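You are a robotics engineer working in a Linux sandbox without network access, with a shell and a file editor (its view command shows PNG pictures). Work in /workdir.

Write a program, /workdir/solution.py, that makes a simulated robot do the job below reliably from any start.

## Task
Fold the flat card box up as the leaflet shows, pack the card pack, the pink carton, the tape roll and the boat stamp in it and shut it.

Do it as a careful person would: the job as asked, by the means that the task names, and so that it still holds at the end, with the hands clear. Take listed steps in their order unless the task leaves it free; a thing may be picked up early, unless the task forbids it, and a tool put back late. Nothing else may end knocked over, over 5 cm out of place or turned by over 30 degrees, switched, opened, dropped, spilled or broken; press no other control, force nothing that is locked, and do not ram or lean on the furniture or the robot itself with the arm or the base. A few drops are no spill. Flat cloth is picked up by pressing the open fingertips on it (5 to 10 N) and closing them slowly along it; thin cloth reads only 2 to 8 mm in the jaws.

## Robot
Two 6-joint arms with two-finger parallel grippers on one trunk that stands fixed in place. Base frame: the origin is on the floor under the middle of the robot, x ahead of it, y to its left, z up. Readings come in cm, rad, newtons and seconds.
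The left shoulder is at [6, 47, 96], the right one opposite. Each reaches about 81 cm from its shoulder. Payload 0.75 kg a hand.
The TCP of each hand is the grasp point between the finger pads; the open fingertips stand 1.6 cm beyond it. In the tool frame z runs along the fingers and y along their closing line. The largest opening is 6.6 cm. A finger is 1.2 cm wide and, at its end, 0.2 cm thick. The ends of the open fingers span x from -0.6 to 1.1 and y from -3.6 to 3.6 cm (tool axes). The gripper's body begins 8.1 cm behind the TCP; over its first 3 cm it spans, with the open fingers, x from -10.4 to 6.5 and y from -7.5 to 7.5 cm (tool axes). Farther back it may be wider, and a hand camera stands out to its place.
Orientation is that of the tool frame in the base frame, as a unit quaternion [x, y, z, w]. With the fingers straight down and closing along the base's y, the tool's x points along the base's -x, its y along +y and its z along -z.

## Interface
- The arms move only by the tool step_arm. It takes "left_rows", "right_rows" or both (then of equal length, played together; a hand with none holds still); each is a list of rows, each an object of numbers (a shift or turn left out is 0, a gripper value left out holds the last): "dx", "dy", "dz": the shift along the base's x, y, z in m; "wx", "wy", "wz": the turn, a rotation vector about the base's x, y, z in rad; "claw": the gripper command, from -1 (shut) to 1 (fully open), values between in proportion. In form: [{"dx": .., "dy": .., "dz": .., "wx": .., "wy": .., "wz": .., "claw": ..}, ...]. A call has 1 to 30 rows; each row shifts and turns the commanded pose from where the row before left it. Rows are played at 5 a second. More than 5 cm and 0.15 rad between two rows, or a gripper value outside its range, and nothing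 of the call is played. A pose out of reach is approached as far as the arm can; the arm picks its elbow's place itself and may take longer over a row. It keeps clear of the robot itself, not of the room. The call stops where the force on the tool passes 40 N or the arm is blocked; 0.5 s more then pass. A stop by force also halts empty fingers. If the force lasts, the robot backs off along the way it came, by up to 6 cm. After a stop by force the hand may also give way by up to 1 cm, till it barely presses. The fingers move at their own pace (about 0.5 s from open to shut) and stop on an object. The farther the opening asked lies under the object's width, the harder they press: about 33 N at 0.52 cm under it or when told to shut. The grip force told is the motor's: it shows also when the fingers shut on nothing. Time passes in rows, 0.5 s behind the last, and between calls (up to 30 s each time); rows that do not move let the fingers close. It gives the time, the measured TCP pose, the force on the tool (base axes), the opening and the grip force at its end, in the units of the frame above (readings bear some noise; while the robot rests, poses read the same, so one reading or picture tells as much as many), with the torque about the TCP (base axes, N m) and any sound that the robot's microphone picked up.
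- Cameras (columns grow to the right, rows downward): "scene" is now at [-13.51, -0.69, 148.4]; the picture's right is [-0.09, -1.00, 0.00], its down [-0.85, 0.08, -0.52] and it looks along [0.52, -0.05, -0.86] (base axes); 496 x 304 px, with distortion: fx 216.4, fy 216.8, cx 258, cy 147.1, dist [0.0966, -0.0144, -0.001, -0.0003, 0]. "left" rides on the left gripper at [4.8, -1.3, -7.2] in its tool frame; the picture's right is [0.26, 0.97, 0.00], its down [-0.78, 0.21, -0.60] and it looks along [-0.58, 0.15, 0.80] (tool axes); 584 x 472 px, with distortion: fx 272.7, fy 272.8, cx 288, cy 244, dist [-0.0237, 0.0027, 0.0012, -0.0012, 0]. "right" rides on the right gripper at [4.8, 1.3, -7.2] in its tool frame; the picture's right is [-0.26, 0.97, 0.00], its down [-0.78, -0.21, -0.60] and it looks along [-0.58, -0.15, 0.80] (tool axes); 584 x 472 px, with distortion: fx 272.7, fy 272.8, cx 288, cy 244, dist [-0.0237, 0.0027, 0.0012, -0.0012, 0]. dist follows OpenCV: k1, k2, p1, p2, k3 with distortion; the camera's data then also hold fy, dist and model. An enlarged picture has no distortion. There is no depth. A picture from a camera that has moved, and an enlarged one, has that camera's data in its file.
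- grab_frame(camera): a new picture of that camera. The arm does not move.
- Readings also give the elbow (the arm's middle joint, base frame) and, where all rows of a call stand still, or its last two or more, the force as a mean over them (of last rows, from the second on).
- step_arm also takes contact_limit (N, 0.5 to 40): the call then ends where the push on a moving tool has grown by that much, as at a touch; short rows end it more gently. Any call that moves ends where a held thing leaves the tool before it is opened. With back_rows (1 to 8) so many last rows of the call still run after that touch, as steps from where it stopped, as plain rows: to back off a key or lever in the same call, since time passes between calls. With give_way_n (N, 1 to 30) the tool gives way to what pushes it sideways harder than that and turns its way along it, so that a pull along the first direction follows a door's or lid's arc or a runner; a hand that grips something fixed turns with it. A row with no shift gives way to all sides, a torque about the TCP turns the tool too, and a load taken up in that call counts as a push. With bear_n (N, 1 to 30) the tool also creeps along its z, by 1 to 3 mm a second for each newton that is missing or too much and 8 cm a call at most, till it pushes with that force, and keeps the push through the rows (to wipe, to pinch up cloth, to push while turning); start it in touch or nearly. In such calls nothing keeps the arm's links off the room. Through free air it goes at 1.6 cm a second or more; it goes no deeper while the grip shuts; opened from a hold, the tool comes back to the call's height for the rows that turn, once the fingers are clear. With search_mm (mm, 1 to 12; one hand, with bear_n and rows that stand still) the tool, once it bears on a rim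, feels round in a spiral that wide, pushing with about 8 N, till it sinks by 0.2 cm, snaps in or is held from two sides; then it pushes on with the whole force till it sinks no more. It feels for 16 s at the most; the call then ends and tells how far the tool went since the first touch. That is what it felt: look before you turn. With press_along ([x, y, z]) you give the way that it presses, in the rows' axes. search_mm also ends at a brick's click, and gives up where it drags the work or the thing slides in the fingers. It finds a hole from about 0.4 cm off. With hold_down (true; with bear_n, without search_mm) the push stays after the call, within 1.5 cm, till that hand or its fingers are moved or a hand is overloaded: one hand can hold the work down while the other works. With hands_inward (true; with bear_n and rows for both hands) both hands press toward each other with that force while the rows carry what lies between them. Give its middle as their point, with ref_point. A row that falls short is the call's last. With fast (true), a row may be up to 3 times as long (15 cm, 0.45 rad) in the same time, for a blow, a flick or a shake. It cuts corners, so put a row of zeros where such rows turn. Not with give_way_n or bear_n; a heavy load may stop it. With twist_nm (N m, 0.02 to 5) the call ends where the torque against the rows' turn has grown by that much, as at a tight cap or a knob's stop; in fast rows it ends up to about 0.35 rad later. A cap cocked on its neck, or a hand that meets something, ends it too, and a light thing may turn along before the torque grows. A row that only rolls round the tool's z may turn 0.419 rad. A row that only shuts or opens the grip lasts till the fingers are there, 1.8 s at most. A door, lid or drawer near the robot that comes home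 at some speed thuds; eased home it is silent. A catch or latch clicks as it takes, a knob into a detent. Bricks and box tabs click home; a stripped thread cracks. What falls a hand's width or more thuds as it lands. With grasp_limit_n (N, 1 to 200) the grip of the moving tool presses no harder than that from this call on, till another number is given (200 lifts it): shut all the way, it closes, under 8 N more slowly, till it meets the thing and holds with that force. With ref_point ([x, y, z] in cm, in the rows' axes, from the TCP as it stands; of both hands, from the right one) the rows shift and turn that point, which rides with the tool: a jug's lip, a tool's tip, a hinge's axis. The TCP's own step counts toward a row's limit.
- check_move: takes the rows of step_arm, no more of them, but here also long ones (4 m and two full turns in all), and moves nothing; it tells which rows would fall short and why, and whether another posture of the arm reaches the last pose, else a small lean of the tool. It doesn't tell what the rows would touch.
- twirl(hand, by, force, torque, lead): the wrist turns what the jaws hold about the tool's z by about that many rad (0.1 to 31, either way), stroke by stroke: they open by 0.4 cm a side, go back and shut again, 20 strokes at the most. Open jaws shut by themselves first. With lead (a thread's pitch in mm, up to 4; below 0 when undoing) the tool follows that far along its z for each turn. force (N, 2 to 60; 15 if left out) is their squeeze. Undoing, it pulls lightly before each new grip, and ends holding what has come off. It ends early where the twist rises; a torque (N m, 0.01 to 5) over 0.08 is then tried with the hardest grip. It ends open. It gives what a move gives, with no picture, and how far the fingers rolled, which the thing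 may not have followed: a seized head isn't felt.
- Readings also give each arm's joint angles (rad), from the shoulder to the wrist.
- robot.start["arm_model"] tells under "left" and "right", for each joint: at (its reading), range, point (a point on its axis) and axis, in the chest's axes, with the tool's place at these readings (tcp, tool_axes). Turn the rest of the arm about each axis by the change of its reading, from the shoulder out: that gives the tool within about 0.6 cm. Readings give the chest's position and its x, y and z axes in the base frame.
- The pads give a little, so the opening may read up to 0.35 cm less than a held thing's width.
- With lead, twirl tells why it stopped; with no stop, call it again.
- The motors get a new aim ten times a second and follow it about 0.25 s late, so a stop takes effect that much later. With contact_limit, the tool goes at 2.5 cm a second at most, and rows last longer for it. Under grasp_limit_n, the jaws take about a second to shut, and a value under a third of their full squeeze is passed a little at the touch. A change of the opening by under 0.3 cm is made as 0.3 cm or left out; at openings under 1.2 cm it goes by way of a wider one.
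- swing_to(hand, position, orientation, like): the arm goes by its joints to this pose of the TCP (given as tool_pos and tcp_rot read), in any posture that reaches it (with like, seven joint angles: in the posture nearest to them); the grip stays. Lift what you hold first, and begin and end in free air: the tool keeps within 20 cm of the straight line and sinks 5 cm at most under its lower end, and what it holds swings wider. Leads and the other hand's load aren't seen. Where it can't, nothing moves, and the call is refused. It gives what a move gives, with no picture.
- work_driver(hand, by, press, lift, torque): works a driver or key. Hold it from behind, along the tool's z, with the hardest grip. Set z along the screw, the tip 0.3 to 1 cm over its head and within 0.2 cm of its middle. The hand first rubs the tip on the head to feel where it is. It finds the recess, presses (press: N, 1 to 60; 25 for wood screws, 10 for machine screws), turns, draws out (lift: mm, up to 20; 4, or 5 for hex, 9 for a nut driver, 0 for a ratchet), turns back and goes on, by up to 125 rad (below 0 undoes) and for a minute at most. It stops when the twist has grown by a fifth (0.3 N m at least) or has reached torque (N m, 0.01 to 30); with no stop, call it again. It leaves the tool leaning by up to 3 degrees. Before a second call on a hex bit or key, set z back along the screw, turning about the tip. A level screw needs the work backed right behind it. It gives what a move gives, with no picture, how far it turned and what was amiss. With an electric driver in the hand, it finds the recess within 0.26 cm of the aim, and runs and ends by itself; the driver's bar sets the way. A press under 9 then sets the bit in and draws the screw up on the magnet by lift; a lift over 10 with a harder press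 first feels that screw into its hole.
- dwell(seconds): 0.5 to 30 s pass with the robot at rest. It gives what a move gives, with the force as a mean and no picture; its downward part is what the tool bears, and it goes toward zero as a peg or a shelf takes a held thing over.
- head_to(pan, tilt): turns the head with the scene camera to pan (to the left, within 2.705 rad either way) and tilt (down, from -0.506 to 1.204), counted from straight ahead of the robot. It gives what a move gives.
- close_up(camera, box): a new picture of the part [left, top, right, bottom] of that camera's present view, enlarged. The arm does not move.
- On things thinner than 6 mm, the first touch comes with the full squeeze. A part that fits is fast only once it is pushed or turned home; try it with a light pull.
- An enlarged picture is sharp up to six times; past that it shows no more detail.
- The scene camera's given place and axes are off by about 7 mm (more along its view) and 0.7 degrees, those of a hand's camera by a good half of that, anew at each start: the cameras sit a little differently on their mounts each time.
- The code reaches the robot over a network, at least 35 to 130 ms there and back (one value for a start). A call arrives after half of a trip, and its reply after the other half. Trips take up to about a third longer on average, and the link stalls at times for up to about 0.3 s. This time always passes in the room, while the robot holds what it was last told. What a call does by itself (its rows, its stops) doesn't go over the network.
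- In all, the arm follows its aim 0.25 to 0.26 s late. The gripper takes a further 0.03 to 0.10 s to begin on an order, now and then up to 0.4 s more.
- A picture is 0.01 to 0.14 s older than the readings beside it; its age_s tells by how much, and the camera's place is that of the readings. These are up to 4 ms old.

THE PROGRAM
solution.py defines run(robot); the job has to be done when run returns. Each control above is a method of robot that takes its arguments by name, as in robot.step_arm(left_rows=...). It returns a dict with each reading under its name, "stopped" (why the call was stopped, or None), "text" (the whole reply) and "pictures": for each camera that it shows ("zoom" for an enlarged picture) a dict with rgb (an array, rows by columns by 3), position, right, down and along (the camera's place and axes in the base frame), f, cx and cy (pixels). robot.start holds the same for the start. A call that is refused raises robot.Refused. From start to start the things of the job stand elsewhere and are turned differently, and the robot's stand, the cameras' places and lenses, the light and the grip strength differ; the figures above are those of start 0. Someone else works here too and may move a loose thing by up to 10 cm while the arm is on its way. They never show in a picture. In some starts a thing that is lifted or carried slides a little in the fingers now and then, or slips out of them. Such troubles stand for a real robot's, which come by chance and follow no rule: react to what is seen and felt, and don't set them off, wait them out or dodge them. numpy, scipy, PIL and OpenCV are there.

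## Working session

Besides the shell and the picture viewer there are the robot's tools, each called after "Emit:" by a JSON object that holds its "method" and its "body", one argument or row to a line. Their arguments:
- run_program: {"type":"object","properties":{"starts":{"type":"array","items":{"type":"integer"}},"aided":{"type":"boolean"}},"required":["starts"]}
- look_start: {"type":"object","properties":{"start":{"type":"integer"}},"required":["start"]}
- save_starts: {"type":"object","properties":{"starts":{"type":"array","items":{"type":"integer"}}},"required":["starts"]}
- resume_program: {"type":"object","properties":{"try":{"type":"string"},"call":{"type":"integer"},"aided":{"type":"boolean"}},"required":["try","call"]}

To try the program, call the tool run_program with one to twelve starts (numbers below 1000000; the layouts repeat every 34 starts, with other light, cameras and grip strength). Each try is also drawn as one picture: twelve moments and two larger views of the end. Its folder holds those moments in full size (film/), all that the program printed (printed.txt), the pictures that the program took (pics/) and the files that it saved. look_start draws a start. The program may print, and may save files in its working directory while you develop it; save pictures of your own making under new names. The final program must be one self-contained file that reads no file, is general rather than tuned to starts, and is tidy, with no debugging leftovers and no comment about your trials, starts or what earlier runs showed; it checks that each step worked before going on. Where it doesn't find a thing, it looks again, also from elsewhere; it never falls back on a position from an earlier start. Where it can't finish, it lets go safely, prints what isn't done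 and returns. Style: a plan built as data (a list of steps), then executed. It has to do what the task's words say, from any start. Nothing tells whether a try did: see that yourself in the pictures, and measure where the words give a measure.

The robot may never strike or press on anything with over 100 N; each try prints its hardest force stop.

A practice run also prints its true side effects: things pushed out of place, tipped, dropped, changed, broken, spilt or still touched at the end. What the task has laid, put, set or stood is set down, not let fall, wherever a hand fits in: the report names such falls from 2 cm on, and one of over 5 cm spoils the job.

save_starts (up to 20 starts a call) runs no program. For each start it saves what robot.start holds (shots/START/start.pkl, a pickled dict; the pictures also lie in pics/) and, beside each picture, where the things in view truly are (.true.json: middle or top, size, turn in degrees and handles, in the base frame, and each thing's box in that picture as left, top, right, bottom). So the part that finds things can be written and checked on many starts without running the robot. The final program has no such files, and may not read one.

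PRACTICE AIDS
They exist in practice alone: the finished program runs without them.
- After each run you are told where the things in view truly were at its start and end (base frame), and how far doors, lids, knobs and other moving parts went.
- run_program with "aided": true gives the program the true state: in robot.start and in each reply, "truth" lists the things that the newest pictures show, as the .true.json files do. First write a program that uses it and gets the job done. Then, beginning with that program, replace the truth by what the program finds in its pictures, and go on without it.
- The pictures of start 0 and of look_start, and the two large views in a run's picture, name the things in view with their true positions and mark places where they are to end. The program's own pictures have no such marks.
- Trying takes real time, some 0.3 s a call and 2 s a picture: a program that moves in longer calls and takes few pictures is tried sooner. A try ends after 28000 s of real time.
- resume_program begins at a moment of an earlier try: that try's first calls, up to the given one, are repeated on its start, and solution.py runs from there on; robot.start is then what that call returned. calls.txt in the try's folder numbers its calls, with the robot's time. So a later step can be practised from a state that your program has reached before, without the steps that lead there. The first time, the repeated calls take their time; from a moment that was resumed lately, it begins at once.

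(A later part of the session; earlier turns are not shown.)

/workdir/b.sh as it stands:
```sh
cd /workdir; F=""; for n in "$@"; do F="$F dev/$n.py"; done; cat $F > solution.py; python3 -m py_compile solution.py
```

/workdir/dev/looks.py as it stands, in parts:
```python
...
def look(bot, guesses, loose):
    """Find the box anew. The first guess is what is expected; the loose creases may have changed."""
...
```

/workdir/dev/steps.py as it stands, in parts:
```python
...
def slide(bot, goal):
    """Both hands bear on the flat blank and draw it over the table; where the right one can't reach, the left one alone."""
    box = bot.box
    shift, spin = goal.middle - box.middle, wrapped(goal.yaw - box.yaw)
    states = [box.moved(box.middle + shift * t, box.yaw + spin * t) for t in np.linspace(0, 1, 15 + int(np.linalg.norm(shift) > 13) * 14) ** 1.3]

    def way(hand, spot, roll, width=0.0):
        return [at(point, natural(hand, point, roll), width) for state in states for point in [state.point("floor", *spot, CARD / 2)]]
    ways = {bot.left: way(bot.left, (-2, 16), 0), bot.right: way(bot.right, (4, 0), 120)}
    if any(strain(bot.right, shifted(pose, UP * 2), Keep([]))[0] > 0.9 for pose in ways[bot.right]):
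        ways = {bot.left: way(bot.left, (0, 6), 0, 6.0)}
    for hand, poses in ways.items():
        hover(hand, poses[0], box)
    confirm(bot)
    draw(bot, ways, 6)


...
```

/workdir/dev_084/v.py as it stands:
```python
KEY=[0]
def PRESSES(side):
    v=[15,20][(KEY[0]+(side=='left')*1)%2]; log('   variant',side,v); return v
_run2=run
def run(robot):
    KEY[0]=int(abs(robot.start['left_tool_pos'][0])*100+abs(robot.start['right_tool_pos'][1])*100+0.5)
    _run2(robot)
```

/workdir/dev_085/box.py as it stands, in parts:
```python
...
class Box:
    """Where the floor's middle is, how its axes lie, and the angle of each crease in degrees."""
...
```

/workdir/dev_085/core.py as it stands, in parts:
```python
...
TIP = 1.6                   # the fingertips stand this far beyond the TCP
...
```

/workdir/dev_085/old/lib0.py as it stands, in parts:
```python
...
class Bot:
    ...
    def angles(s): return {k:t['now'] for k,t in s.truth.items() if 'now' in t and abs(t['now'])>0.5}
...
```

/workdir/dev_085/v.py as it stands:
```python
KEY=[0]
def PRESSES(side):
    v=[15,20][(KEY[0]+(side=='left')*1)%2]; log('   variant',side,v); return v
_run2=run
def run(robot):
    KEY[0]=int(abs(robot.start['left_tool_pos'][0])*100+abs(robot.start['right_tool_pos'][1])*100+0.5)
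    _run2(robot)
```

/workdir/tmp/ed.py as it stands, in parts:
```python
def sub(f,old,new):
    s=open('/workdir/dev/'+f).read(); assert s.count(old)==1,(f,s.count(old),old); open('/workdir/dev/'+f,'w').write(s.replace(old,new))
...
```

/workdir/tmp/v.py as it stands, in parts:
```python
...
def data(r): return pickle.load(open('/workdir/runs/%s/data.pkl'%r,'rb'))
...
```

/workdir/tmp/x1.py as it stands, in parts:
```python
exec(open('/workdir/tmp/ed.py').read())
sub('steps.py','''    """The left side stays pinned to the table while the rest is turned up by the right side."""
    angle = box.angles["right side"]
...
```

Emit:
{"method": "run_program", "body": {
  "starts": [78,98,112],
  "aided": true
}}

```text
start 78: the program ran to its end; ended at 333 s after 141 calls; force stops 0; side effects: order board was pushed out of place; picture: runs/086_start78/film.png
truly, at the start (base frame, cm): flat card box middle [29.2, 25.7, 74.1], turned -50.0 degrees; card pack middle [51.8, 7.4, 75.7], turned -57.0 degrees; flat card box inside top [29.3, 25.8, 74.3], turned -50.0 degrees; pink carton middle [56.2, -0.4, 75.7], turned -68.0 degrees; tape roll middle [43.2, 3.2, 75.7], turned 119.0 degrees; boat stamp middle [47.4, -4.2, 75.7], turned -51.0 degrees; goods board middle [49.1, 1.9, 74.4], turned -61.0 degrees; flat card box back wall middle [35.9, 31.3, 74.1], turned to -0.0 degrees (shut 90.0, open 0.0); flat card box right side middle [36.2, 17.4, 74.1], turned to 0.0 degrees (shut 90.0, open 0.0); flat card box right back ear middle [42.8, 23.1, 74.1], turned to 0.0 degrees (shut 90.0, open 0.0); flat card box left side middle [22.2, 33.9, 74.1], turned to 0.0 degrees (shut 90.0, open 0.0); flat card box front wall middle [22.4, 20.0,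 74.1], turned to -0.0 degrees (shut 90.0, open 0.0); flat card box right front ear middle [29.2, 11.6, 74.1], turned to -0.0 degrees (shut 90.0, open 0.0); flat card box left back ear middle [28.9, 39.5, 74.1], turned to 0.0 degrees (shut 90.0, open 0.0); flat card box lid middle [42.3, 36.7, 74.1], turned to -0.0 degrees (shut 90.0, open 0.0); flat card box wall top middle [20.5, 18.4, 74.1], turned to -0.0 degrees (shut 90.0, open 0.0)
truly, at the end (base frame, cm): flat card box middle [33.2, 5.4, 74.1], turned -55.0 degrees; card pack middle [60.0, -4.7, 75.7], turned -59.0 degrees; flat card box inside top [33.3, 5.5, 74.3], turned -55.0 degrees; pink carton middle [64.0, -12.7, 75.7], turned -71.0 degrees; tape roll middle [51.2, -8.4, 75.7], turned 116.0 degrees; boat stamp middle [55.0, -16.1, 75.7], turned -54.0 degrees; flat card box left lid wing middle [41.7, 23.5, 74.2], turned to 0.1 degrees (shut 90.0, open 0.0); flat card box left back ear middle [34.0, 19.3, 74.2], turned to 0.2 degrees (shut 90.0, open 0.0); flat card box left side middle [26.9, 14.2, 74.2], turned to 0.2 degrees (shut 90.0, open 0.0); flat card box right front ear middle [31.7, -8.1, 75.7], turned to -0.4 degrees (shut 90.0, open 0.0); card box leaflet middle [56.0, 57.0, 87.3], turned -56.0 degrees; flat card box lid middle [47.1, 15.3, 74.2], turned to -0.2 degrees (shut 90.0, open 0.0); flat card box back wall middle [40.4, 10.5, 74.2], turned to 0.1 degrees (shut 90.0, open 0.0); flat card box lid flap middle [53.5, 19.9, 74.2], turned to 0.1 degrees (shut 90.0, open 0.0); flat card box left front ear middle [19.5, 9.0, 74.2], turned to -0.0 degrees (shut 90.0, open 0.0); flat card box right side middle [39.0, -2.9, 75.7], turned to 47.2 degrees (shut 90.0, open 0.0)
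truly, parts that move: flat card box back wall turns from 90 (shut) to 0 (open) degrees: -0 at the start, -0 to 0.2 on the way, 0.1 at the end; flat card box right side turns from 90 (shut) to 0 (open) degrees: 0 at the start, 0 to 88.6 on the way, 47.2 at the end; flat card box right back ear turns from 90 (shut) to 0 (open) degrees: 0 at the start, 0 to 0.2 on the way, 0.2 at the end; flat card box left side turns from 90 (shut) to 0 (open) degrees: 0 at the start, 0 to 0.2 on the way, 0.2 at the end; flat card box front wall turns from 90 (shut) to 0 (open) degrees: -0 at the start, -0 to 0.1 on the way, 0.1 at the end; flat card box right front ear turns from 90 (shut) to 0 (open) degrees: -0 at the start, -0.4 to 0.4 on the way, -0.4 at the end; flat card box left back ear turns from 90 (shut) to 0 (open) degrees: 0 at the start, 0 to 0.2 on the way, 0.2 at the end; flat card box lid turns from 90 (shut) to 0 (open) degrees: -0 at the start, -0.2 to -0 on the way, -0.2 at the end
Letting go: dev stop.
Letting go: dev stop.
Not done: lift the left side; stand up the right side; stand up the left side; fold in the right front ear; fold in the left back ear; fold in the left front ear; fold in the right back ear; crease the front wall's top; lift the front wall; stand up the front wall; roll the front wall and lock its tabs; raise the back wall; bend the left lid wing; bend the right lid wing; crease the left lid wing; crease the right lid wing; bend the lid flap; draw the board with the goods nearer; pack the card pack; pack the pink carton; pack the tape roll; pack the boat stamp; set the goods clear of the lid; shut the lid; press the lid home; push the box off the board's place; put the board back

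start 98: the program ran to its end; ended at 354 s after 148 calls; force stops 0; side effects: order board was pushed out of place; picture: runs/086_start98/film.png
truly, at the start (base frame, cm): flat card box middle [27.9, 27.4, 74.1], turned -41.0 degrees; card pack middle [52.9, 6.5, 75.7], turned -70.0 degrees; flat card box inside top [28.0, 27.6, 74.3], turned -41.0 degrees; pink carton middle [55.3, -2.2, 75.7], turned -81.0 degrees; tape roll middle [43.6, 4.4, 75.7], turned 106.0 degrees; boat stamp middle [45.9, -3.8, 75.7], turned -64.0 degrees; goods board middle [49.0, 1.7, 74.4], turned -74.0 degrees; flat card box right lid wing middle [46.7, 34.1, 74.1], turned to 0.0 degrees (shut 90.0, open 0.0); flat card box right back ear middle [41.7, 26.9, 74.1], turned to 0.0 degrees (shut 90.0, open 0.0); flat card box lid middle [39.1, 40.3, 74.1], turned to -0.0 degrees (shut 90.0, open 0.0); flat card box right front ear middle [30.0, 13.5, 74.1], turned to -0.0 degrees (shut 90.0, open 0.0); flat card box back wall middle [33.7, 34.1, 74.1], turned to -0.0 degrees (shut 90.0, open 0.0); flat card box lid flap middle [44.3, 46.2, 74.1], turned to 0.0 degrees (shut 90.0, open 0.0); flat card box right side middle [36.0, 20.3, 74.1], turned to 0.0 degrees (shut 90.0, open 0.0); flat card box left lid wing middle [31.9, 47.0, 74.1], turned to 0.0 degrees (shut 90.0, open 0.0); flat card box left back ear middle [25.5, 41.1, 74.1], turned to 0.0 degrees (shut 90.0, open 0.0)
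truly, at the end (base frame, cm): flat card box middle [32.9, 5.3, 74.1], turned -50.0 degrees; card pack middle [61.2, -5.8, 75.7], turned -71.0 degrees; flat card box inside top [33.0, 5.4, 74.3], turned -50.0 degrees; pink carton middle [63.9, -14.6, 75.7], turned -78.0 degrees; tape roll middle [51.8, -7.7, 75.7], turned 105.0 degrees; boat stamp middle [54.0, -16.0, 75.7], turned -66.0 degrees; flat card box left lid wing middle [40.0, 23.9, 74.2], turned to 0.3 degrees (shut 90.0, open 0.0); flat card box left back ear middle [32.7, 19.2, 74.2], turned to 0.3 degrees (shut 90.0, open 0.0); flat card box right front ear middle [32.4, -8.3, 75.7], turned to -0.0 degrees (shut 90.0, open 0.0); flat card box left side middle [26.0, 13.6, 74.2], turned to 0.2 degrees (shut 90.0, open 0.0); flat card box lid middle [46.1, 16.2, 74.2], turned to -0.1 degrees (shut 90.0, open 0.0); flat card box lid flap middle [52.1, 21.3, 74.2], turned to 0.1 degrees (shut 90.0, open 0.0); flat card box back wall middle [39.7, 10.9, 74.2], turned to 0.1 degrees (shut 90.0, open 0.0); flat card box inner wall middle [22.3, -3.6, 74.2], turned to 0.0 degrees (shut 90.0, open 0.0); card box leaflet middle [58.3, 58.3, 87.3], turned -40.0 degrees; flat card box wall top middle [24.2, -2.0, 74.2], turned to 0.0 degrees (shut 90.0, open 0.0)
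truly, parts that move: flat card box right lid wing turns from 90 (shut) to 0 (open) degrees: 0 at the start, 0 to 0.2 on the way, 0.2 at the end; flat card box right back ear turns from 90 (shut) to 0 (open) degrees: 0 at the start, 0 to 0.2 on the way, 0.2 at the end; flat card box lid turns from 90 (shut) to 0 (open) degrees: -0 at the start, -0.1 to -0 on the way, -0.1 at the end; flat card box right front ear turns from 90 (shut) to 0 (open) degrees: -0 at the start, -0 to 0.6 on the way, -0 at the end; flat card box back wall turns from 90 (shut) to 0 (open) degrees: -0 at the start, -0 to 0.2 on the way, 0.1 at the end; flat card box lid flap turns from 90 (shut) to 0 (open) degrees: 0 at the start, 0 to 0.1 on the way, 0.1 at the end; flat card box right side turns from 90 (shut) to 0 (open) degrees: 0 at the start, 0 to 88.1 on the way, 47 at the end; flat card box left lid wing turns from 90 (shut) to 0 (open) degrees: 0 at the start, 0 to 0.3 on the way, 0.3 at the end
Letting go: dev stop.
Letting go: dev stop.
Not done: lift the left side; stand up the right side; stand up the left side; fold in the right front ear; fold in the left back ear; fold in the left front ear; fold in the right back ear; crease the front wall's top; lift the front wall; stand up the front wall; roll the front wall and lock its tabs; raise the back wall; bend the left lid wing; bend the right lid wing; crease the left lid wing; crease the right lid wing; bend the lid flap; draw the board with the goods nearer; pack the card pack; pack the pink carton; pack the tape roll; pack the boat stamp; set the goods clear of the lid; shut the lid; press the lid home; push the box off the board's place; put the board back

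start 112: the program ran to its end; ended at 341 s after 144 calls; force stops 0; side effects: order board was pushed out of place; picture: runs/086_start112/film.png
truly, at the start (base frame, cm): flat card box middle [29.2, 25.7, 74.1], turned -50.0 degrees; card pack middle [51.8, 7.4, 75.7], turned -57.0 degrees; flat card box inside top [29.3, 25.8, 74.3], turned -50.0 degrees; pink carton middle [56.2, -0.4, 75.7], turned -68.0 degrees; tape roll middle [43.2, 3.2, 75.7], turned 119.0 degrees; boat stamp middle [47.4, -4.2, 75.7], turned -51.0 degrees; flat card box right back ear middle [42.8, 23.1, 74.1], turned to 0.0 degrees (shut 90.0, open 0.0); flat card box right lid wing middle [48.8, 29.4, 74.1], turned to 0.0 degrees (shut 90.0, open 0.0); flat card box back wall middle [35.9, 31.3, 74.1], turned to -0.0 degrees (shut 90.0, open 0.0); flat card box lid middle [42.3, 36.7, 74.1], turned to -0.0 degrees (shut 90.0, open 0.0); flat card box right side middle [36.2, 17.4, 74.1], turned to 0.0 degrees (shut 90.0, open 0.0); flat card box lid flap middle [48.3, 41.8, 74.1], turned to 0.0 degrees (shut 90.0, open 0.0); goods board middle [49.1, 1.9, 74.4], turned -61.0 degrees; flat card box left lid wing middle [36.2, 44.4, 74.1], turned to 0.0 degrees (shut 90.0, open 0.0); flat card box left back ear middle [28.9, 39.5, 74.1], turned to 0.0 degrees (shut 90.0, open 0.0); flat card box right front ear middle [29.2, 11.6, 74.1], turned to -0.0 degrees (shut 90.0, open 0.0)
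truly, at the end (base frame, cm): flat card box middle [33.1, 5.4, 74.1], turned -53.0 degrees; card pack middle [59.5, -5.1, 75.7], turned -58.0 degrees; flat card box inside top [33.2, 5.5, 74.3], turned -53.0 degrees; pink carton middle [63.7, -13.1, 75.7], turned -69.0 degrees; tape roll middle [50.9, -9.1, 75.7], turned 118.0 degrees; boat stamp middle [54.9, -16.6, 75.7], turned -52.0 degrees; flat card box left lid wing middle [41.2, 23.6, 74.2], turned to 0.1 degrees (shut 90.0, open 0.0); flat card box left back ear middle [33.7, 19.3, 74.2], turned to 0.2 degrees (shut 90.0, open 0.0); flat card box left side middle [26.7, 14.1, 74.2], turned to 0.2 degrees (shut 90.0, open 0.0); flat card box right front ear middle [31.9, -8.1, 75.7], turned to -0.5 degrees (shut 90.0, open 0.0); flat card box lid middle [46.9, 15.6, 74.2], turned to -0.2 degrees (shut 90.0, open 0.0); card box leaflet middle [56.0, 57.0, 87.3], turned -56.0 degrees; flat card box back wall middle [40.2, 10.7, 74.2], turned to 0.1 degrees (shut 90.0, open 0.0); flat card box lid flap middle [53.2, 20.3, 74.2], turned to 0.1 degrees (shut 90.0, open 0.0); flat card box left front ear middle [19.4, 8.7, 74.2], turned to -0.0 degrees (shut 90.0, open 0.0); flat card box inner wall middle [22.0, -2.8, 74.2], turned to -0.0 degrees (shut 90.0, open 0.0)
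truly, parts that move: flat card box right back ear turns from 90 (shut) to 0 (open) degrees: 0 at the start, 0 to 0.2 on the way, 0.2 at the end; flat card box right lid wing turns from 90 (shut) to 0 (open) degrees: 0 at the start, 0 to 0.1 on the way, 0.1 at the end; flat card box back wall turns from 90 (shut) to 0 (open) degrees: -0 at the start, -0 to 0.2 on the way, 0.1 at the end; flat card box lid turns from 90 (shut) to 0 (open) degrees: -0 at the start, -0.2 to 0.1 on the way, -0.2 at the end; flat card box right side turns from 90 (shut) to 0 (open) degrees: 0 at the start, 0 to 88.3 on the way, 46.8 at the end; flat card box lid flap turns from 90 (shut) to 0 (open) degrees: 0 at the start, 0 to 0.1 on the way, 0.1 at the end; flat card box left lid wing turns from 90 (shut) to 0 (open) degrees: 0 at the start, 0 to 0.1 on the way, 0.1 at the end; flat card box left back ear turns from 90 (shut) to 0 (open) degrees: 0 at the start, 0 to 0.2 on the way, 0.2 at the end
Letting go: dev stop.
Letting go: dev stop.
Not done: lift the left side; stand up the right side; stand up the left side; fold in the right front ear; fold in the left back ear; fold in the left front ear; fold in the right back ear; crease the front wall's top; lift the front wall; stand up the front wall; roll the front wall and lock its tabs; raise the back wall; bend the left lid wing; bend the right lid wing; crease the left lid wing; crease the right lid wing; bend the lid flap; draw the board with the goods nearer; pack the card pack; pack the pink carton; pack the tape roll; pack the boat stamp; set the goods clear of the lid; shut the lid; press the lid home; push the box off the board's place; put the board back
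```

```bash
cd /workdir; python3 - <<'E'
exec(open('/workdir/tmp/ed.py').read())
sub('steps.py','np.linspace(0, 1, 15 + int(np.linalg.norm(shift) > 13) * 14) ** 1.3','np.linspace(0, 1, 28) ** 1.3')
E
cat > tmp/e6.py <<'E'
exec(open('/workdir/tmp/v.py').read())
import glob
for r in sys.argv[1:]:
  for d in sorted(glob.glob('/workdir/runs/%s*'%r)):
    D=data(d.split('/')[-1]); step=-1; out={}; look={}
    for x in D:
        if x['tag']=='state': step=x['step']
        if x['tag']=='move': out.setdefault(step,[]).append(x)
        if x['tag']=='look': look[step]=x
    if 26 not in out: continue
    f=lambda x:'%.1f/%.1f/%.0f'%tuple(x['truth'][k]['now'] for k in ('back wall','lid','lid flap'))
    X=Box(*look[25]['box']); T=look[25]['truth']['flat card box']
    ms=out[26]; low=min(ms,key=lambda m:m['hands'].get('right',{'pose':[[0,0,999]]})['pose'][0][2]); p,R=low['hands']['right']['pose']
    print(d[-11:],'tuck',f(look[25]),'seen %.0f/%.0f'%(X.angles['back wall'],X.angles['lid']),'err',((X.middle-T['centre'])@X.axes)[:2],'pressed',f(low),'tip',((p+R[:,2]*TIP-X.middle)@X.axes),'end',f(ms[-1]),'seen %.0f/%.0f'%tuple(look[26]['box'][2][k] for k in ('back wall','lid')))
E
python3 tmp/e6.py 085 084
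```

```text
085_start68 tuck 86.9/91.2/88 seen 85/93 err [-0.13 -0.11] pressed 86.9/94.2/86 tip [-0.54 -4.75  4.1 ] end 87.2/94.6/85 seen 86/96
085_start70 tuck 86.9/91.3/88 seen 87/90 err [0.4  0.22] pressed 86.9/94.4/85 tip [-0.31 -4.69  3.91] end 87.4/95.0/85 seen 87/95
085_start71 tuck 87.0/92.3/87 seen 86/93 err [ 0.66 -0.04] pressed 87.0/95.8/84 tip [-0.24 -4.39  3.91] end 87.3/95.6/84 seen 86/96
085_start73 tuck 86.9/91.6/88 seen 87/91 err [0.1  0.32] pressed 86.9/95.8/84 tip [-0.41 -4.53  3.89] end 87.3/95.7/84 seen 87/95
085_start74 tuck 87.0/92.5/87 seen 86/93 err [0.55 0.33] pressed 87.0/95.8/84 tip [-0.55 -4.83  3.7 ] end 87.3/95.5/84 seen 87/96
085_start76 tuck 87.2/94.2/85 seen 86/95 err [-0.29 -0.12] pressed 87.2/95.9/84 tip [-0.35 -4.61  3.95] end 87.3/95.7/84 seen 87/96
085_start77 tuck 87.3/95.3/84 seen 86/96 err [ 0.2 -0.2] pressed 87.3/95.9/84 tip [-0.46 -4.66  3.98] end 87.3/95.4/84 seen 87/96
085_start78 tuck 87.1/93.1/86 seen 86/94 err [-0.33 -0.06] pressed 87.1/94.0/86 tip [-0.25 -4.4   3.87] end 87.4/94.8/85 seen 87/96
085_start80 tuck 87.1/93.3/86 seen 85/96 err [0.22 0.09] pressed 87.1/95.4/84 tip [-0.32 -4.34  4.01] end 87.3/95.5/84 seen 86/97
085_start81 tuck 87.2/94.3/85 seen 87/95 err [-0.31 -0.17] pressed 87.2/95.8/84 tip [-0.26 -4.8   3.85] end 87.3/95.4/84 seen 86/96
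085_start83 tuck 87.1/93.8/86 seen 87/95 err [-0.02 -0.51] pressed 87.1/95.7/84 tip [-0.44 -4.68  3.89] end 87.3/95.5/84 seen 87/96
085_start98 tuck 87.2/93.8/86 seen 86/95 err [-0.2  -0.06] pressed 87.2/94.6/85 tip [-0.37 -4.51  3.87] end 87.4/95.2/84 seen 87/95
084_start29 tuck 86.9/91.2/88 seen 86/92 err [-0.09 -0.11] pressed 86.9/95.8/82 tip [-0.32 -4.59  3.85] end 87.3/95.7/82 seen 86/96
084_start30 tuck 87.1/93.1/86 seen 87/94 err [-0.33  0.02] pressed 87.1/94.9/83 tip [-0.41 -4.39  3.79] end 87.3/95.4/83 seen 87/95
084_start31 tuck 87.2/94.4/85 seen 87/95 err [-0.63 -0.05] pressed 87.2/95.9/84 tip [-0.16 -4.77  3.89] end 87.3/95.7/84 seen 86/96
084_start32 tuck 87.2/93.7/86 seen 86/95 err [-0.05  0.17] pressed 87.2/95.7/84 tip [-0.37 -4.52  3.9 ] end 87.4/95.7/84 seen 86/96
084_start33 tuck 87.2/94.9/85 seen 86/97 err [ 0.04 -0.32] pressed 87.2/95.4/84 tip [-0.63 -4.76  3.96] end 87.3/95.3/84 seen 86/96
084_start35 tuck 87.1/92.7/87 seen 86/94 err [0.62 0.25] pressed 87.1/95.4/84 tip [-0.2  -4.44  3.93] end 87.3/95.3/84 seen 86/96
084_start38 tuck 87.2/93.5/86 seen 86/95 err [-0.4  0.2] pressed 87.2/95.8/82 tip [-0.35 -4.55  3.91] end 87.3/95.5/83 seen 87/96
084_start41 tuck 87.1/92.9/86 seen 86/94 err [ 0.04 -0.01] pressed 87.1/95.4/84 tip [-0.2  -4.44  3.75] end 87.3/95.3/84 seen 86/96
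084_start44 tuck 87.0/92.1/87 seen 86/92 err [-0.3  -0.17] pressed 87.0/93.4/87 tip [-0.35 -4.81  3.81] end 87.3/94.3/85 seen 86/95
084_start53 tuck 87.1/93.1/86 seen 87/94 err [-0.1  -0.24] pressed 87.1/95.4/83 tip [-0.37 -4.5   3.95] end 87.3/95.5/83 seen 88/95
084_start57 tuck 87.1/93.3/86 seen 87/95 err [0.56 0.14] pressed 87.1/95.4/84 tip [-0.43 -4.6   3.85] end 87.5/95.4/84 seen 87/95
```

```bash
cd /workdir && ls && cat bx.sh bf.sh && wc -l dev/*.py
```

```text
__pycache__
b.sh
bf.sh
bx.sh
dev
dev_074
dev_076
dev_083
dev_084
dev_085
last.sh
lg.sh
log.txt
mont.py
pics
runs
shots
solution.py
start0
tmp
vis.py
cd /workdir; ./b.sh core box sight calib room pack spot plan fold moves looks steps main dbg "$@"
cd /workdir; for n in head core box sight calib room pack spot plan fold moves looks steps main; do cat dev/$n.py; done | grep -v '# dbg$' > solution.py; python3 -m py_compile solution.py
python3 - <<'P'
import ast,re,collections,builtins
src=open('/workdir/solution.py').read(); t=ast.parse(src)
loads=collections.Counter(); stores=set()
for n in ast.walk(t):
    if isinstance(n,ast.Name): (loads.update([n.id]) if isinstance(n.ctx,ast.Load) else stores.add(n.id))
    elif isinstance(n,ast.Attribute): (loads.update([n.attr]) if isinstance(n.ctx,ast.Load) else stores.add(n.attr))
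    elif isinstance(n,(ast.FunctionDef,ast.ClassDef)): stores.add(n.name)
    elif isinstance(n,ast.arg): stores.add(n.arg)
    elif isinstance(n,ast.alias): stores.add(n.asname or n.name)
    elif isinstance(n,ast.ExceptHandler) and n.name: stores.add(n.name)
print('unused',sorted(s for s in stores if not loads[s]))
print('undefined',sorted({n.id for n in ast.walk(t) if isinstance(n,ast.Name) and n.id not in stores and not hasattr(builtins,n.id)}))
for f in ast.walk(t):
    if isinstance(f,ast.FunctionDef):
        L={n.id for n in ast.walk(f) if isinstance(n,ast.Name) and isinstance(n.ctx,ast.Load)}
        S={n.id for n in ast.walk(f) if isinstance(n,ast.Name) and isinstance(n.ctx,ast.Store)}|{a.arg for a in f.args.args}
        if S-L-{'_','self'}: print(f.name,S-L-{'_'})
print(len(src.split('\n')),'lines, longest',max(map(len,src.split('\n'))))
P
   102 dev/box.py
     1 dev/cal.py
   111 dev/calib.py
   273 dev/core.py
    68 dev/dbg.py
    18 dev/e.py
   307 dev/fold.py
     6 dev/head.py
     1 dev/l.py
   169 dev/looks.py
   171 dev/main.py
   144 dev/moves.py
    91 dev/pack.py
   182 dev/plan.py
     2 dev/r.py
    48 dev/room.py
   276 dev/sight.py
    90 dev/spot.py
   491 dev/steps.py
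     7 dev/v.py
     1 dev/w.py
    78 dev/x.py
    56 dev/y.py
  2693 total
```

```bash
cd /workdir && cat dev/head.py dev/core.py dev/box.py
```

```text
"""Fold the flat card box, pack the four goods into it and shut it.

The robot first learns the errors of its arms and cameras from pictures of the flat blank. It then works through
PLAN: for each step it brings the box to where both hands have room, does the step, and fits a model of the box to new
pictures to see whether the step has worked. Lengths are in cm; angles are in degrees, those of the arms' joints in rad.
"""
from collections import namedtuple
from contextlib import suppress

import cv2
import numpy as np
from scipy.spatial.distance import cdist
from scipy.spatial.transform import Rotation

UP = np.array([0.0, 0.0, 1.0])
TABLE = 74.0                # height of the table top
DECK_X, DECK_Z = 17.5, 82.5  # front edge and top of the robot's own deck
TIP = 1.6                   # the fingertips stand this far beyond the TCP
OPEN = 6.6
SAG = np.radians([0, 1.1, -0.6, 0, 0, 0])    # by so much the joints come to rest short of their command
STILL = [{"dx": 0.0}]
NOWHERE = np.array([[0.0, 0.0, 500.0]])


class Trouble(Exception):
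    """A step could not be done as planned."""


def unit(v):
    v = np.asarray(v, float)
    return v / np.linalg.norm(v)


def turn(vector):
    return cv2.Rodrigues(np.asarray(vector, float))[0]


def rotvec(R):
    return Rotation.from_matrix(R).as_rotvec()


def about(axis, degrees):
    return turn(unit(axis) * np.radians(degrees))


def heading(degrees):
    return np.array([np.cos(np.radians(degrees)), np.sin(np.radians(degrees)), 0])


def wrapped(degrees, period=360):
    return (degrees + period / 2) % period - period / 2


def cross(a, b):
    return np.array([a[1] * b[2] - a[2] * b[1], a[2] * b[0] - a[0] * b[2], a[0] * b[1] - a[1] * b[0]])


def frame(z, y):
    """Tool axes with the fingers along z and the closing line as near to y as may be."""
    z = unit(z)
    y = unit(np.asarray(y, float) - z * np.dot(y, z))
    return np.stack([cross(y, z), y, z], 1)


class Arm:
    """Closed-form kinematics, elbow up and wrist bent one way only.

    Joints: heading, upper arm's elevation, elbow bend, forearm roll, wrist bend, tool roll.
    `errors` holds the joints' offsets, then the shift and the tilt of the arm's foot.
    """
    LOW = np.array([-3.0, 0.165, 0.12, -3.0, 0.2, -3.0])
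    HIGH = np.array([3.0, 2.9, 2.85, 3.0, 2.15, 3.0])
    STIFFNESS = np.array([250, 250, 280, 150, 200, 150])    # N m per rad

    def __init__(self, shoulder, lengths, errors=np.zeros(11)):
        self.upper, self.fore, self.hand = lengths
        self.offsets, self.shoulder, self.foot = errors[:6], shoulder + errors[6:9], turn(np.r_[errors[9:11], 0])

    @staticmethod
    def axes(heading, elevation):
        c, s, ce, se = np.cos(heading), np.sin(heading), np.cos(elevation), np.sin(elevation)
        return np.array([[ce * c, ce * s, se], [-s, c, 0], [-se * c, -se * s, ce]])

    def joints(self, p, R):
        _, y, z = R.T @ self.foot
        a, b, w = self.upper, self.fore, (p - self.shoulder) @ self.foot - z * self.hand
        d, heading, slope = np.linalg.norm(w), np.arctan2(w[1], w[0]), np.arctan2(w[2], np.hypot(w[0], w[1]))
        up, down = np.arccos(np.clip([(a * a + d * d - b * b) / (2 * a * d), (b * b + d * d - a * a) / (2 * b * d)], -1, 1))
        f, s, n = self.axes(heading, slope - down)
        roll, bend = np.arctan2(z @ s, -z @ n), np.arccos(min(1.0, z @ f))
        pin = s * np.cos(roll) + n * np.sin(roll)
        return np.array([heading, slope + up, up + down, roll, bend, np.arctan2(cross(pin, y) @ z, pin @ y)]) - self.offsets

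    def links(self, q):
        """Elbow, wrist, TCP and tool axes."""
        q = q + self.offsets
        elbow = self.shoulder + self.upper * self.foot @ self.axes(q[0], q[1])[0]
        f, s, n = self.axes(q[0], q[1] - q[2]) @ self.foot.T
        z = np.cos(q[4]) * f + np.sin(q[4]) * (s * np.sin(q[3]) - n * np.cos(q[3]))
        pin = s * np.cos(q[3]) + n * np.sin(q[3])
        y = pin * np.cos(q[5]) + cross(z, pin) * np.sin(q[5])
        wrist = elbow + self.fore * f
        return elbow, wrist, wrist + self.hand * z, np.array([cross(y, z), y, z]).T

    def pose(self, q):
        return self.links(q)[2:]

    def give(self, q, force):
        """How far (cm) the command has to lie beyond the fingertips for them to push with this force (N)."""
        def tips(q):
            p, R = self.pose(q)
            return p + TIP * R[:, 2]
        J = np.array([(tips(q + d) - tips(q)) / 0.1 for d in np.eye(6) * 1e-3]).T
        return 100 * J @ (J.T @ force / self.STIFFNESS)

    def reined(self, pose):
        """The pose, drawn level toward the shoulder if it would stretch the arm too far."""
        p, R, width = pose
        w = p - R[:, 2] * self.hand - self.shoulder
        beyond = np.hypot(*w[:2]) - np.sqrt(max(0, (self.upper + self.fore - 1.0) ** 2 - w[2] ** 2))
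        return p - max(0, beyond) * unit(w * (1, 1, 0)), R, width

    def slack(self, q):
        return min((q - self.LOW).min(), (self.HIGH - q).min())

    def balls(self, q, width):
        """Spheres (x, y, z, radius) round the gripper and forearm; the first two are the fingertips."""
        elbow, wrist, p, R = self.links(q)
        half = width / 2
        tool = np.array([(0, s * (half + y), z, r) for y, z, r in
                         ((0.3, 0.8, 0.6), (0.7, -1.2, 1.0), (1.2, -3.6, 1.6), (1.1, -6.3, 1.8)) for s in (-1, 1)]
                        + [(-0.3, y, -9.4, 2.3) for y in (-5.6, -2.8, 0, 2.8, 5.6)]
                        + [(-5, 0, -11, 2.2), (-8.3, 0, -10.6, 2.9), (5, 0, -8.3, 1.9), (6, 0, -11, 2.3),
                           (0, 0, -13, 3), (0, 0, -17, 3)])
        tool[:, :3] = p + tool[:, :3] @ R.T
        return np.vstack([tool] + [np.r_[wrist + (elbow - wrist) * t, 3.5] for t in np.linspace(0, 1, 6)])


def between(way, step, swing):
    """Poses along straight legs through the waypoints (position, axes, opening)."""
    for (p, R, w), (goal, G, w1) in zip(way, way[1:]):
        shift, spin = goal - p, rotvec(G @ R.T)
        n = int(max(1, np.ceil(np.linalg.norm(shift) / step), np.ceil(np.linalg.norm(spin) / swing)))
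        for t in np.arange(1, n + 1) / n:
            yield p + shift * t, turn(spin * t) @ R, w + (w1 - w) * t


class Hand:
    """One arm with its gripper.

    `motors` is the arm as it is read and commanded, `arm` as it truly stands.
    Commands lead the wanted pose by the joints' friction and sag, and by `push` against a resistance.
    """

    def __init__(self, bot, side, model):
        self.bot, self.side = bot, side
        points = np.vstack([model["point"][1::2], model["tcp"]]) + bot.last["chest position"]
        self.build = points[0], np.linalg.norm(np.diff(points, axis=0), axis=1)
        self.motors = self.arm = Arm(*self.build)
        self.errors = np.zeros(17)
        self.band = np.radians([0.15, 0.7, 0.35, 0.2, 0.25, 0.2])
        self.doubt = np.array([np.diag(np.radians([0.3, band]) ** 2) for band in (0.1, 0.25, 0.15, 0.1, 0.1, 0.1)])
        self.restart()
        self.learnt_at = self.q

    def correct(self, errors):
        """Take these errors of the arm (11) and of its camera's mount (6) into account from now on."""
        self.errors, self.arm = errors, Arm(*self.build, errors)
        self.aim = (*self.pose, self.aim[2])

    def restart(self):
        """Go on from the measured pose after a call that has moved the command by itself."""
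        self.aim, self.play, self.push, self.lost = (*self.pose, self.opening), np.zeros(6), np.zeros(6), True
        self.command = self.motors.pose(self.q + SAG)

    def resume(self):
        """Take the measured pose for the commanded one, so that the next move makes up for what is missing."""
        self.aim, self.lost = (*self.pose, self.aim[2]), True
        self.command = self.motors.pose(self.q + SAG + self.band * self.play + self.push)

    @property
    def reading(self):
        last = self.bot.last
        return np.array(last[self.side + "_tool_pos"], float), Rotation.from_quat(last[self.side + "_tcp_rot"]).as_matrix()

    @property
    def q(self):
        return self.motors.joints(*self.reading)

    @property
    def pose(self):
        return self.arm.pose(self.q)

    @property
    def balls(self):
        return self.arm.balls(self.q, self.opening)

    @property
    def opening(self):
        return self.bot.last[self.side + "_gripper_width"]

    def rows(self, poses):
        """The rows that lead through these poses; the hand takes it that they will be played."""
        q, (c, C), play, rows = self.arm.joints(*self.aim[:2]), self.command, self.play, []
        for p, R, width in poses:
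            goal = self.arm.joints(p, R)
            if self.arm.slack(goal) < min(0, self.arm.slack(q)) - 0.05 or np.abs(goal - q).max() > 1.0:
                raise Trouble(f"the {self.side} arm can't get to {np.round(p)}")
            play, q = np.clip(play + (goal - q) / 0.002, -1, 1), goal
            a, A = self.motors.pose(q + self.band * play + SAG + self.push)
            d = np.r_[(a - c) / 100, rotvec(A @ C.T)]
            n = int(np.ceil(max(np.linalg.norm(d[:3]) / 0.049, np.linalg.norm(d[3:]) / 0.147, 1e-6)))
            row = dict(zip(("dx", "dy", "dz", "wx", "wy", "wz"), map(float, d / n)))
            rows += [dict(row, claw=float(np.clip(2 * width / OPEN - 1, -1, 1)))] * n
            c, C = a, A
        self.command, self.aim, self.play = (c, C), (p, R, width), play
        return rows

    def play_rows(self, poses, free):
        if free:
            self.push = np.zeros(6)
        rows = self.rows(poses)
        for i in range(0, len(rows), 30):
            stopped = self.bot.step({self: rows[i:i + 30]})
            if stopped:
                return stopped
        if free:
            self.learn()
        return None

    def learn(self):
        """Update each joint's friction band from where a move through free air has ended, and go on from there."""
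        q = self.q
        missed = self.motors.joints(*self.command) - q - SAG - self.band * self.play
        self.doubt[:, 0, 0] += np.radians(0.05 + 1.0 * np.abs(q - self.learnt_at).max()) ** 2
        h = np.c_[np.ones(6), self.play]
        gain = np.einsum("jab,jb->ja", self.doubt, h)
        gain /= (gain * h).sum(1, keepdims=True) + np.radians(0.12) ** 2
        if not self.lost and np.abs(missed).max() < 0.04:
            self.band = np.clip(self.band + gain[:, 1] * missed, 0, np.radians(1.3))
        self.doubt -= np.einsum("ja,jb,jbc->jac", gain, h, self.doubt)
        self.resume()
        self.lost, self.learnt_at = False, q

    def move(self, way, step=3.0, swing=0.11, free=False):
        """Straight legs through the waypoints; returns why it was stopped, if it was."""
        return self.play_rows(between([self.aim] + list(way), step, swing), free)


class Bot:
    """The robot, and what it has found out about the room."""

    def __init__(self, robot):
        self.robot, self.last, self.clicks = robot, robot.start, 0
        self.hands = self.left, self.right = [Hand(self, side, robot.start["arm_model"][side]) for side in ("left", "right")]
        self.wide, self.scene_shift, self.scene_turn = None, np.zeros(3), np.eye(3)
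        self.inward, self.edge, self.wall, self.things = UP, 0.0, np.inf, NOWHERE
        self.box = self.board = self.board_home = None
        self.done = set()

    def other(self, hand):
        return self.left if hand is self.right else self.right

    def call(self, name, **arguments):
        reply = getattr(self.robot, name)(**arguments)
        if "left_tool_pos" in reply:
            self.last = reply
        self.clicks += reply.get("text", "").count("click")
        return reply

    def step(self, rows, **options):
        """Play each hand's rows together; returns why they were cut short, if they were."""
        count = max(map(len, rows.values()))
        reply = self.call("step_arm", **{hand.side + "_rows": part + STILL * (count - len(part)) for hand, part in rows.items()}, **options)
        stopped = reply["stopped"] or next((key for key in reply if "out of reach" in key), None)
        if stopped or options:
            for hand in rows:
                hand.restart()
        return stopped


# ---------------------------------------------------------------- the card box

CARD = 0.28                 # thickness of the card
HALF_U, HALF_V, WALL = 8.65, 6.66, 4.32


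def oblong(u0, u1, v0, v1):
    return [(u0, v0), (u1, v0), (u1, v1), (u0, v1)]


def blank():
    """Panels of the flat blank: parent, a point of the crease, outward direction and outline.

    u runs along the front wall to the right, v from the front wall to the lid.
    """
    tab = [(-8.0, -15.85), (-6.35, -15.85), (-6.35, -16.15), (-2.9, -16.15), (-2.9, -15.85)]
    panels = {
        "floor": (None, (0, 0), (0, 0), oblong(-HALF_U, HALF_U, -HALF_V, HALF_V)),
        "front wall": ("floor", (0, -HALF_V), (0, -1), oblong(-8.75, 8.75, -10.96, -HALF_V)),
        "wall top": ("front wall", (0, -10.96), (0, -1), oblong(-8.3, 8.3, -11.64, -10.96)),
        "inner wall": ("wall top", (0, -11.64), (0, -1),
                       [(-8.3, -11.64)] + tab + [(-u, v) for u, v in tab[::-1]] + [(8.3, -11.64)]),
        "back wall": ("floor", (0, HALF_V), (0, 1), oblong(-HALF_U, HALF_U, HALF_V, 10.98)),
        "lid": ("back wall", (0, 10.98), (0, 1), oblong(-8.21, 8.21, 10.98, 23.25)),
        "lid flap": ("lid", (0, 23.25), (0, 1), [(-7.75, 23.25), (7.75, 23.25), (6.55, 26.7), (-6.55, 26.7)]),
    }
    right = {
        "side": ("floor", (HALF_U, 0), (1, 0), oblong(HALF_U, 12.98, -6.31, 6.31)),
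        "front ear": ("side", (10.85, -6.31), (0, -1),
                      [(8.93, -6.31), (8.93, -12), (11.8, -12), (12.78, -10), (12.78, -6.31)]),
        "back ear": ("side", (10.85, 6.31), (0, 1),
                     [(8.93, 6.31), (12.78, 6.31), (12.78, 9.4), (11.8, 11.35), (8.93, 11.35)]),
        "lid wing": ("lid", (8.21, 17.1), (1, 0), [(8.21, 11.6), (8.9, 11.8), (9.6, 12.3), (10.3, 13.05), (11.0, 14.2),
                                                   (11.7, 15.5), (11.7, 21.3), (8.21, 22.6)]),
    }
    for hand, sign in (("right", 1), ("left", -1)):
        for name, (parent, crease, out, outline) in right.items():
            panels[f"{hand} {name}"] = (f"{hand} side" if parent == "side" else parent, (sign * crease[0], crease[1]),
                                        (sign * out[0], out[1]), [(sign * u, v) for u, v in outline][::sign])
    return {name: (parent, np.r_[crease, 0.0], np.r_[out, 0.0], np.c_[outline, np.zeros(len(outline))])
            for name, (parent, crease, out, outline) in panels.items()}


PANELS = blank()
CREASES = [name for name in PANELS if name != "floor"]
# the angles that the locked front wall keeps
ROLLED = {"front wall": 89, "wall top": 86, "inner wall": 94, "right side": 89, "left side": 89, "right front ear": 89.5, "left front ear": 89.5}


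def spread(outline, step):
    """Points over a panel and along its rim."""
    low, high = outline.min(0), outline.max(0)
    grid = [(u, v) for u in np.arange(low[0] + step / 2, high[0], step) for v in np.arange(low[1] + step / 2, high[1], step)]
    inner = [(u, v, 0) for u, v in grid if cv2.pointPolygonTest(outline[:, :2].astype(np.float32), (u, v), False) > 0]
    rim = [a + (b - a) * t for a, b in zip(outline, np.roll(outline, -1, 0))
           for t in np.arange(0, 1, step / max(step, np.linalg.norm(b - a)))]
    return np.array(inner + rim)


DOTS = {name: spread(panel[3], 1.5) for name, panel in PANELS.items()}


class Box:
    """Where the floor's middle is, how its axes lie, and the angle of each crease in degrees."""

    def __init__(self, middle, axes, angles=None):
        self.middle, self.axes = np.array(middle, float), np.array(axes, float)
        self.angles = dict(dict.fromkeys(CREASES, 0.0), **(angles or {}))

    @property
    def yaw(self):
        return np.degrees(np.arctan2(self.axes[1, 0], self.axes[0, 0]))

    def folded(self, angles):
        return Box(self.middle, self.axes, dict(self.angles, **angles))

    def moved(self, middle, yaw):
        return Box(middle, about(UP, yaw), self.angles)

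    def place(self, name):
        """Rotation and shift that take a panel's points from the flat blank to the room."""
        parent, crease, out, _ = PANELS[name]
        if parent is None:
            return self.axes, self.middle
        R, t = self.place(parent)
        F = about(cross(out, UP), self.angles[name])
        return R @ F, t + R @ (crease - F @ crease)

    def point(self, name, u, v, w=0.0):
        R, t = self.place(name)
        return R @ (u, v, w) + t

    def hinge(self, name):
        """The crease's middle, the way the panel would point unfolded, and the way it folds to."""
        parent, crease, out, _ = PANELS[name]
        R, t = self.place(parent)
        return R @ crease + t, R @ out, R[:, 2]

    def dots(self, names=PANELS):
        return np.vstack([DOTS[name] @ R.T + t for name in names for R, t in [self.place(name)]])
```

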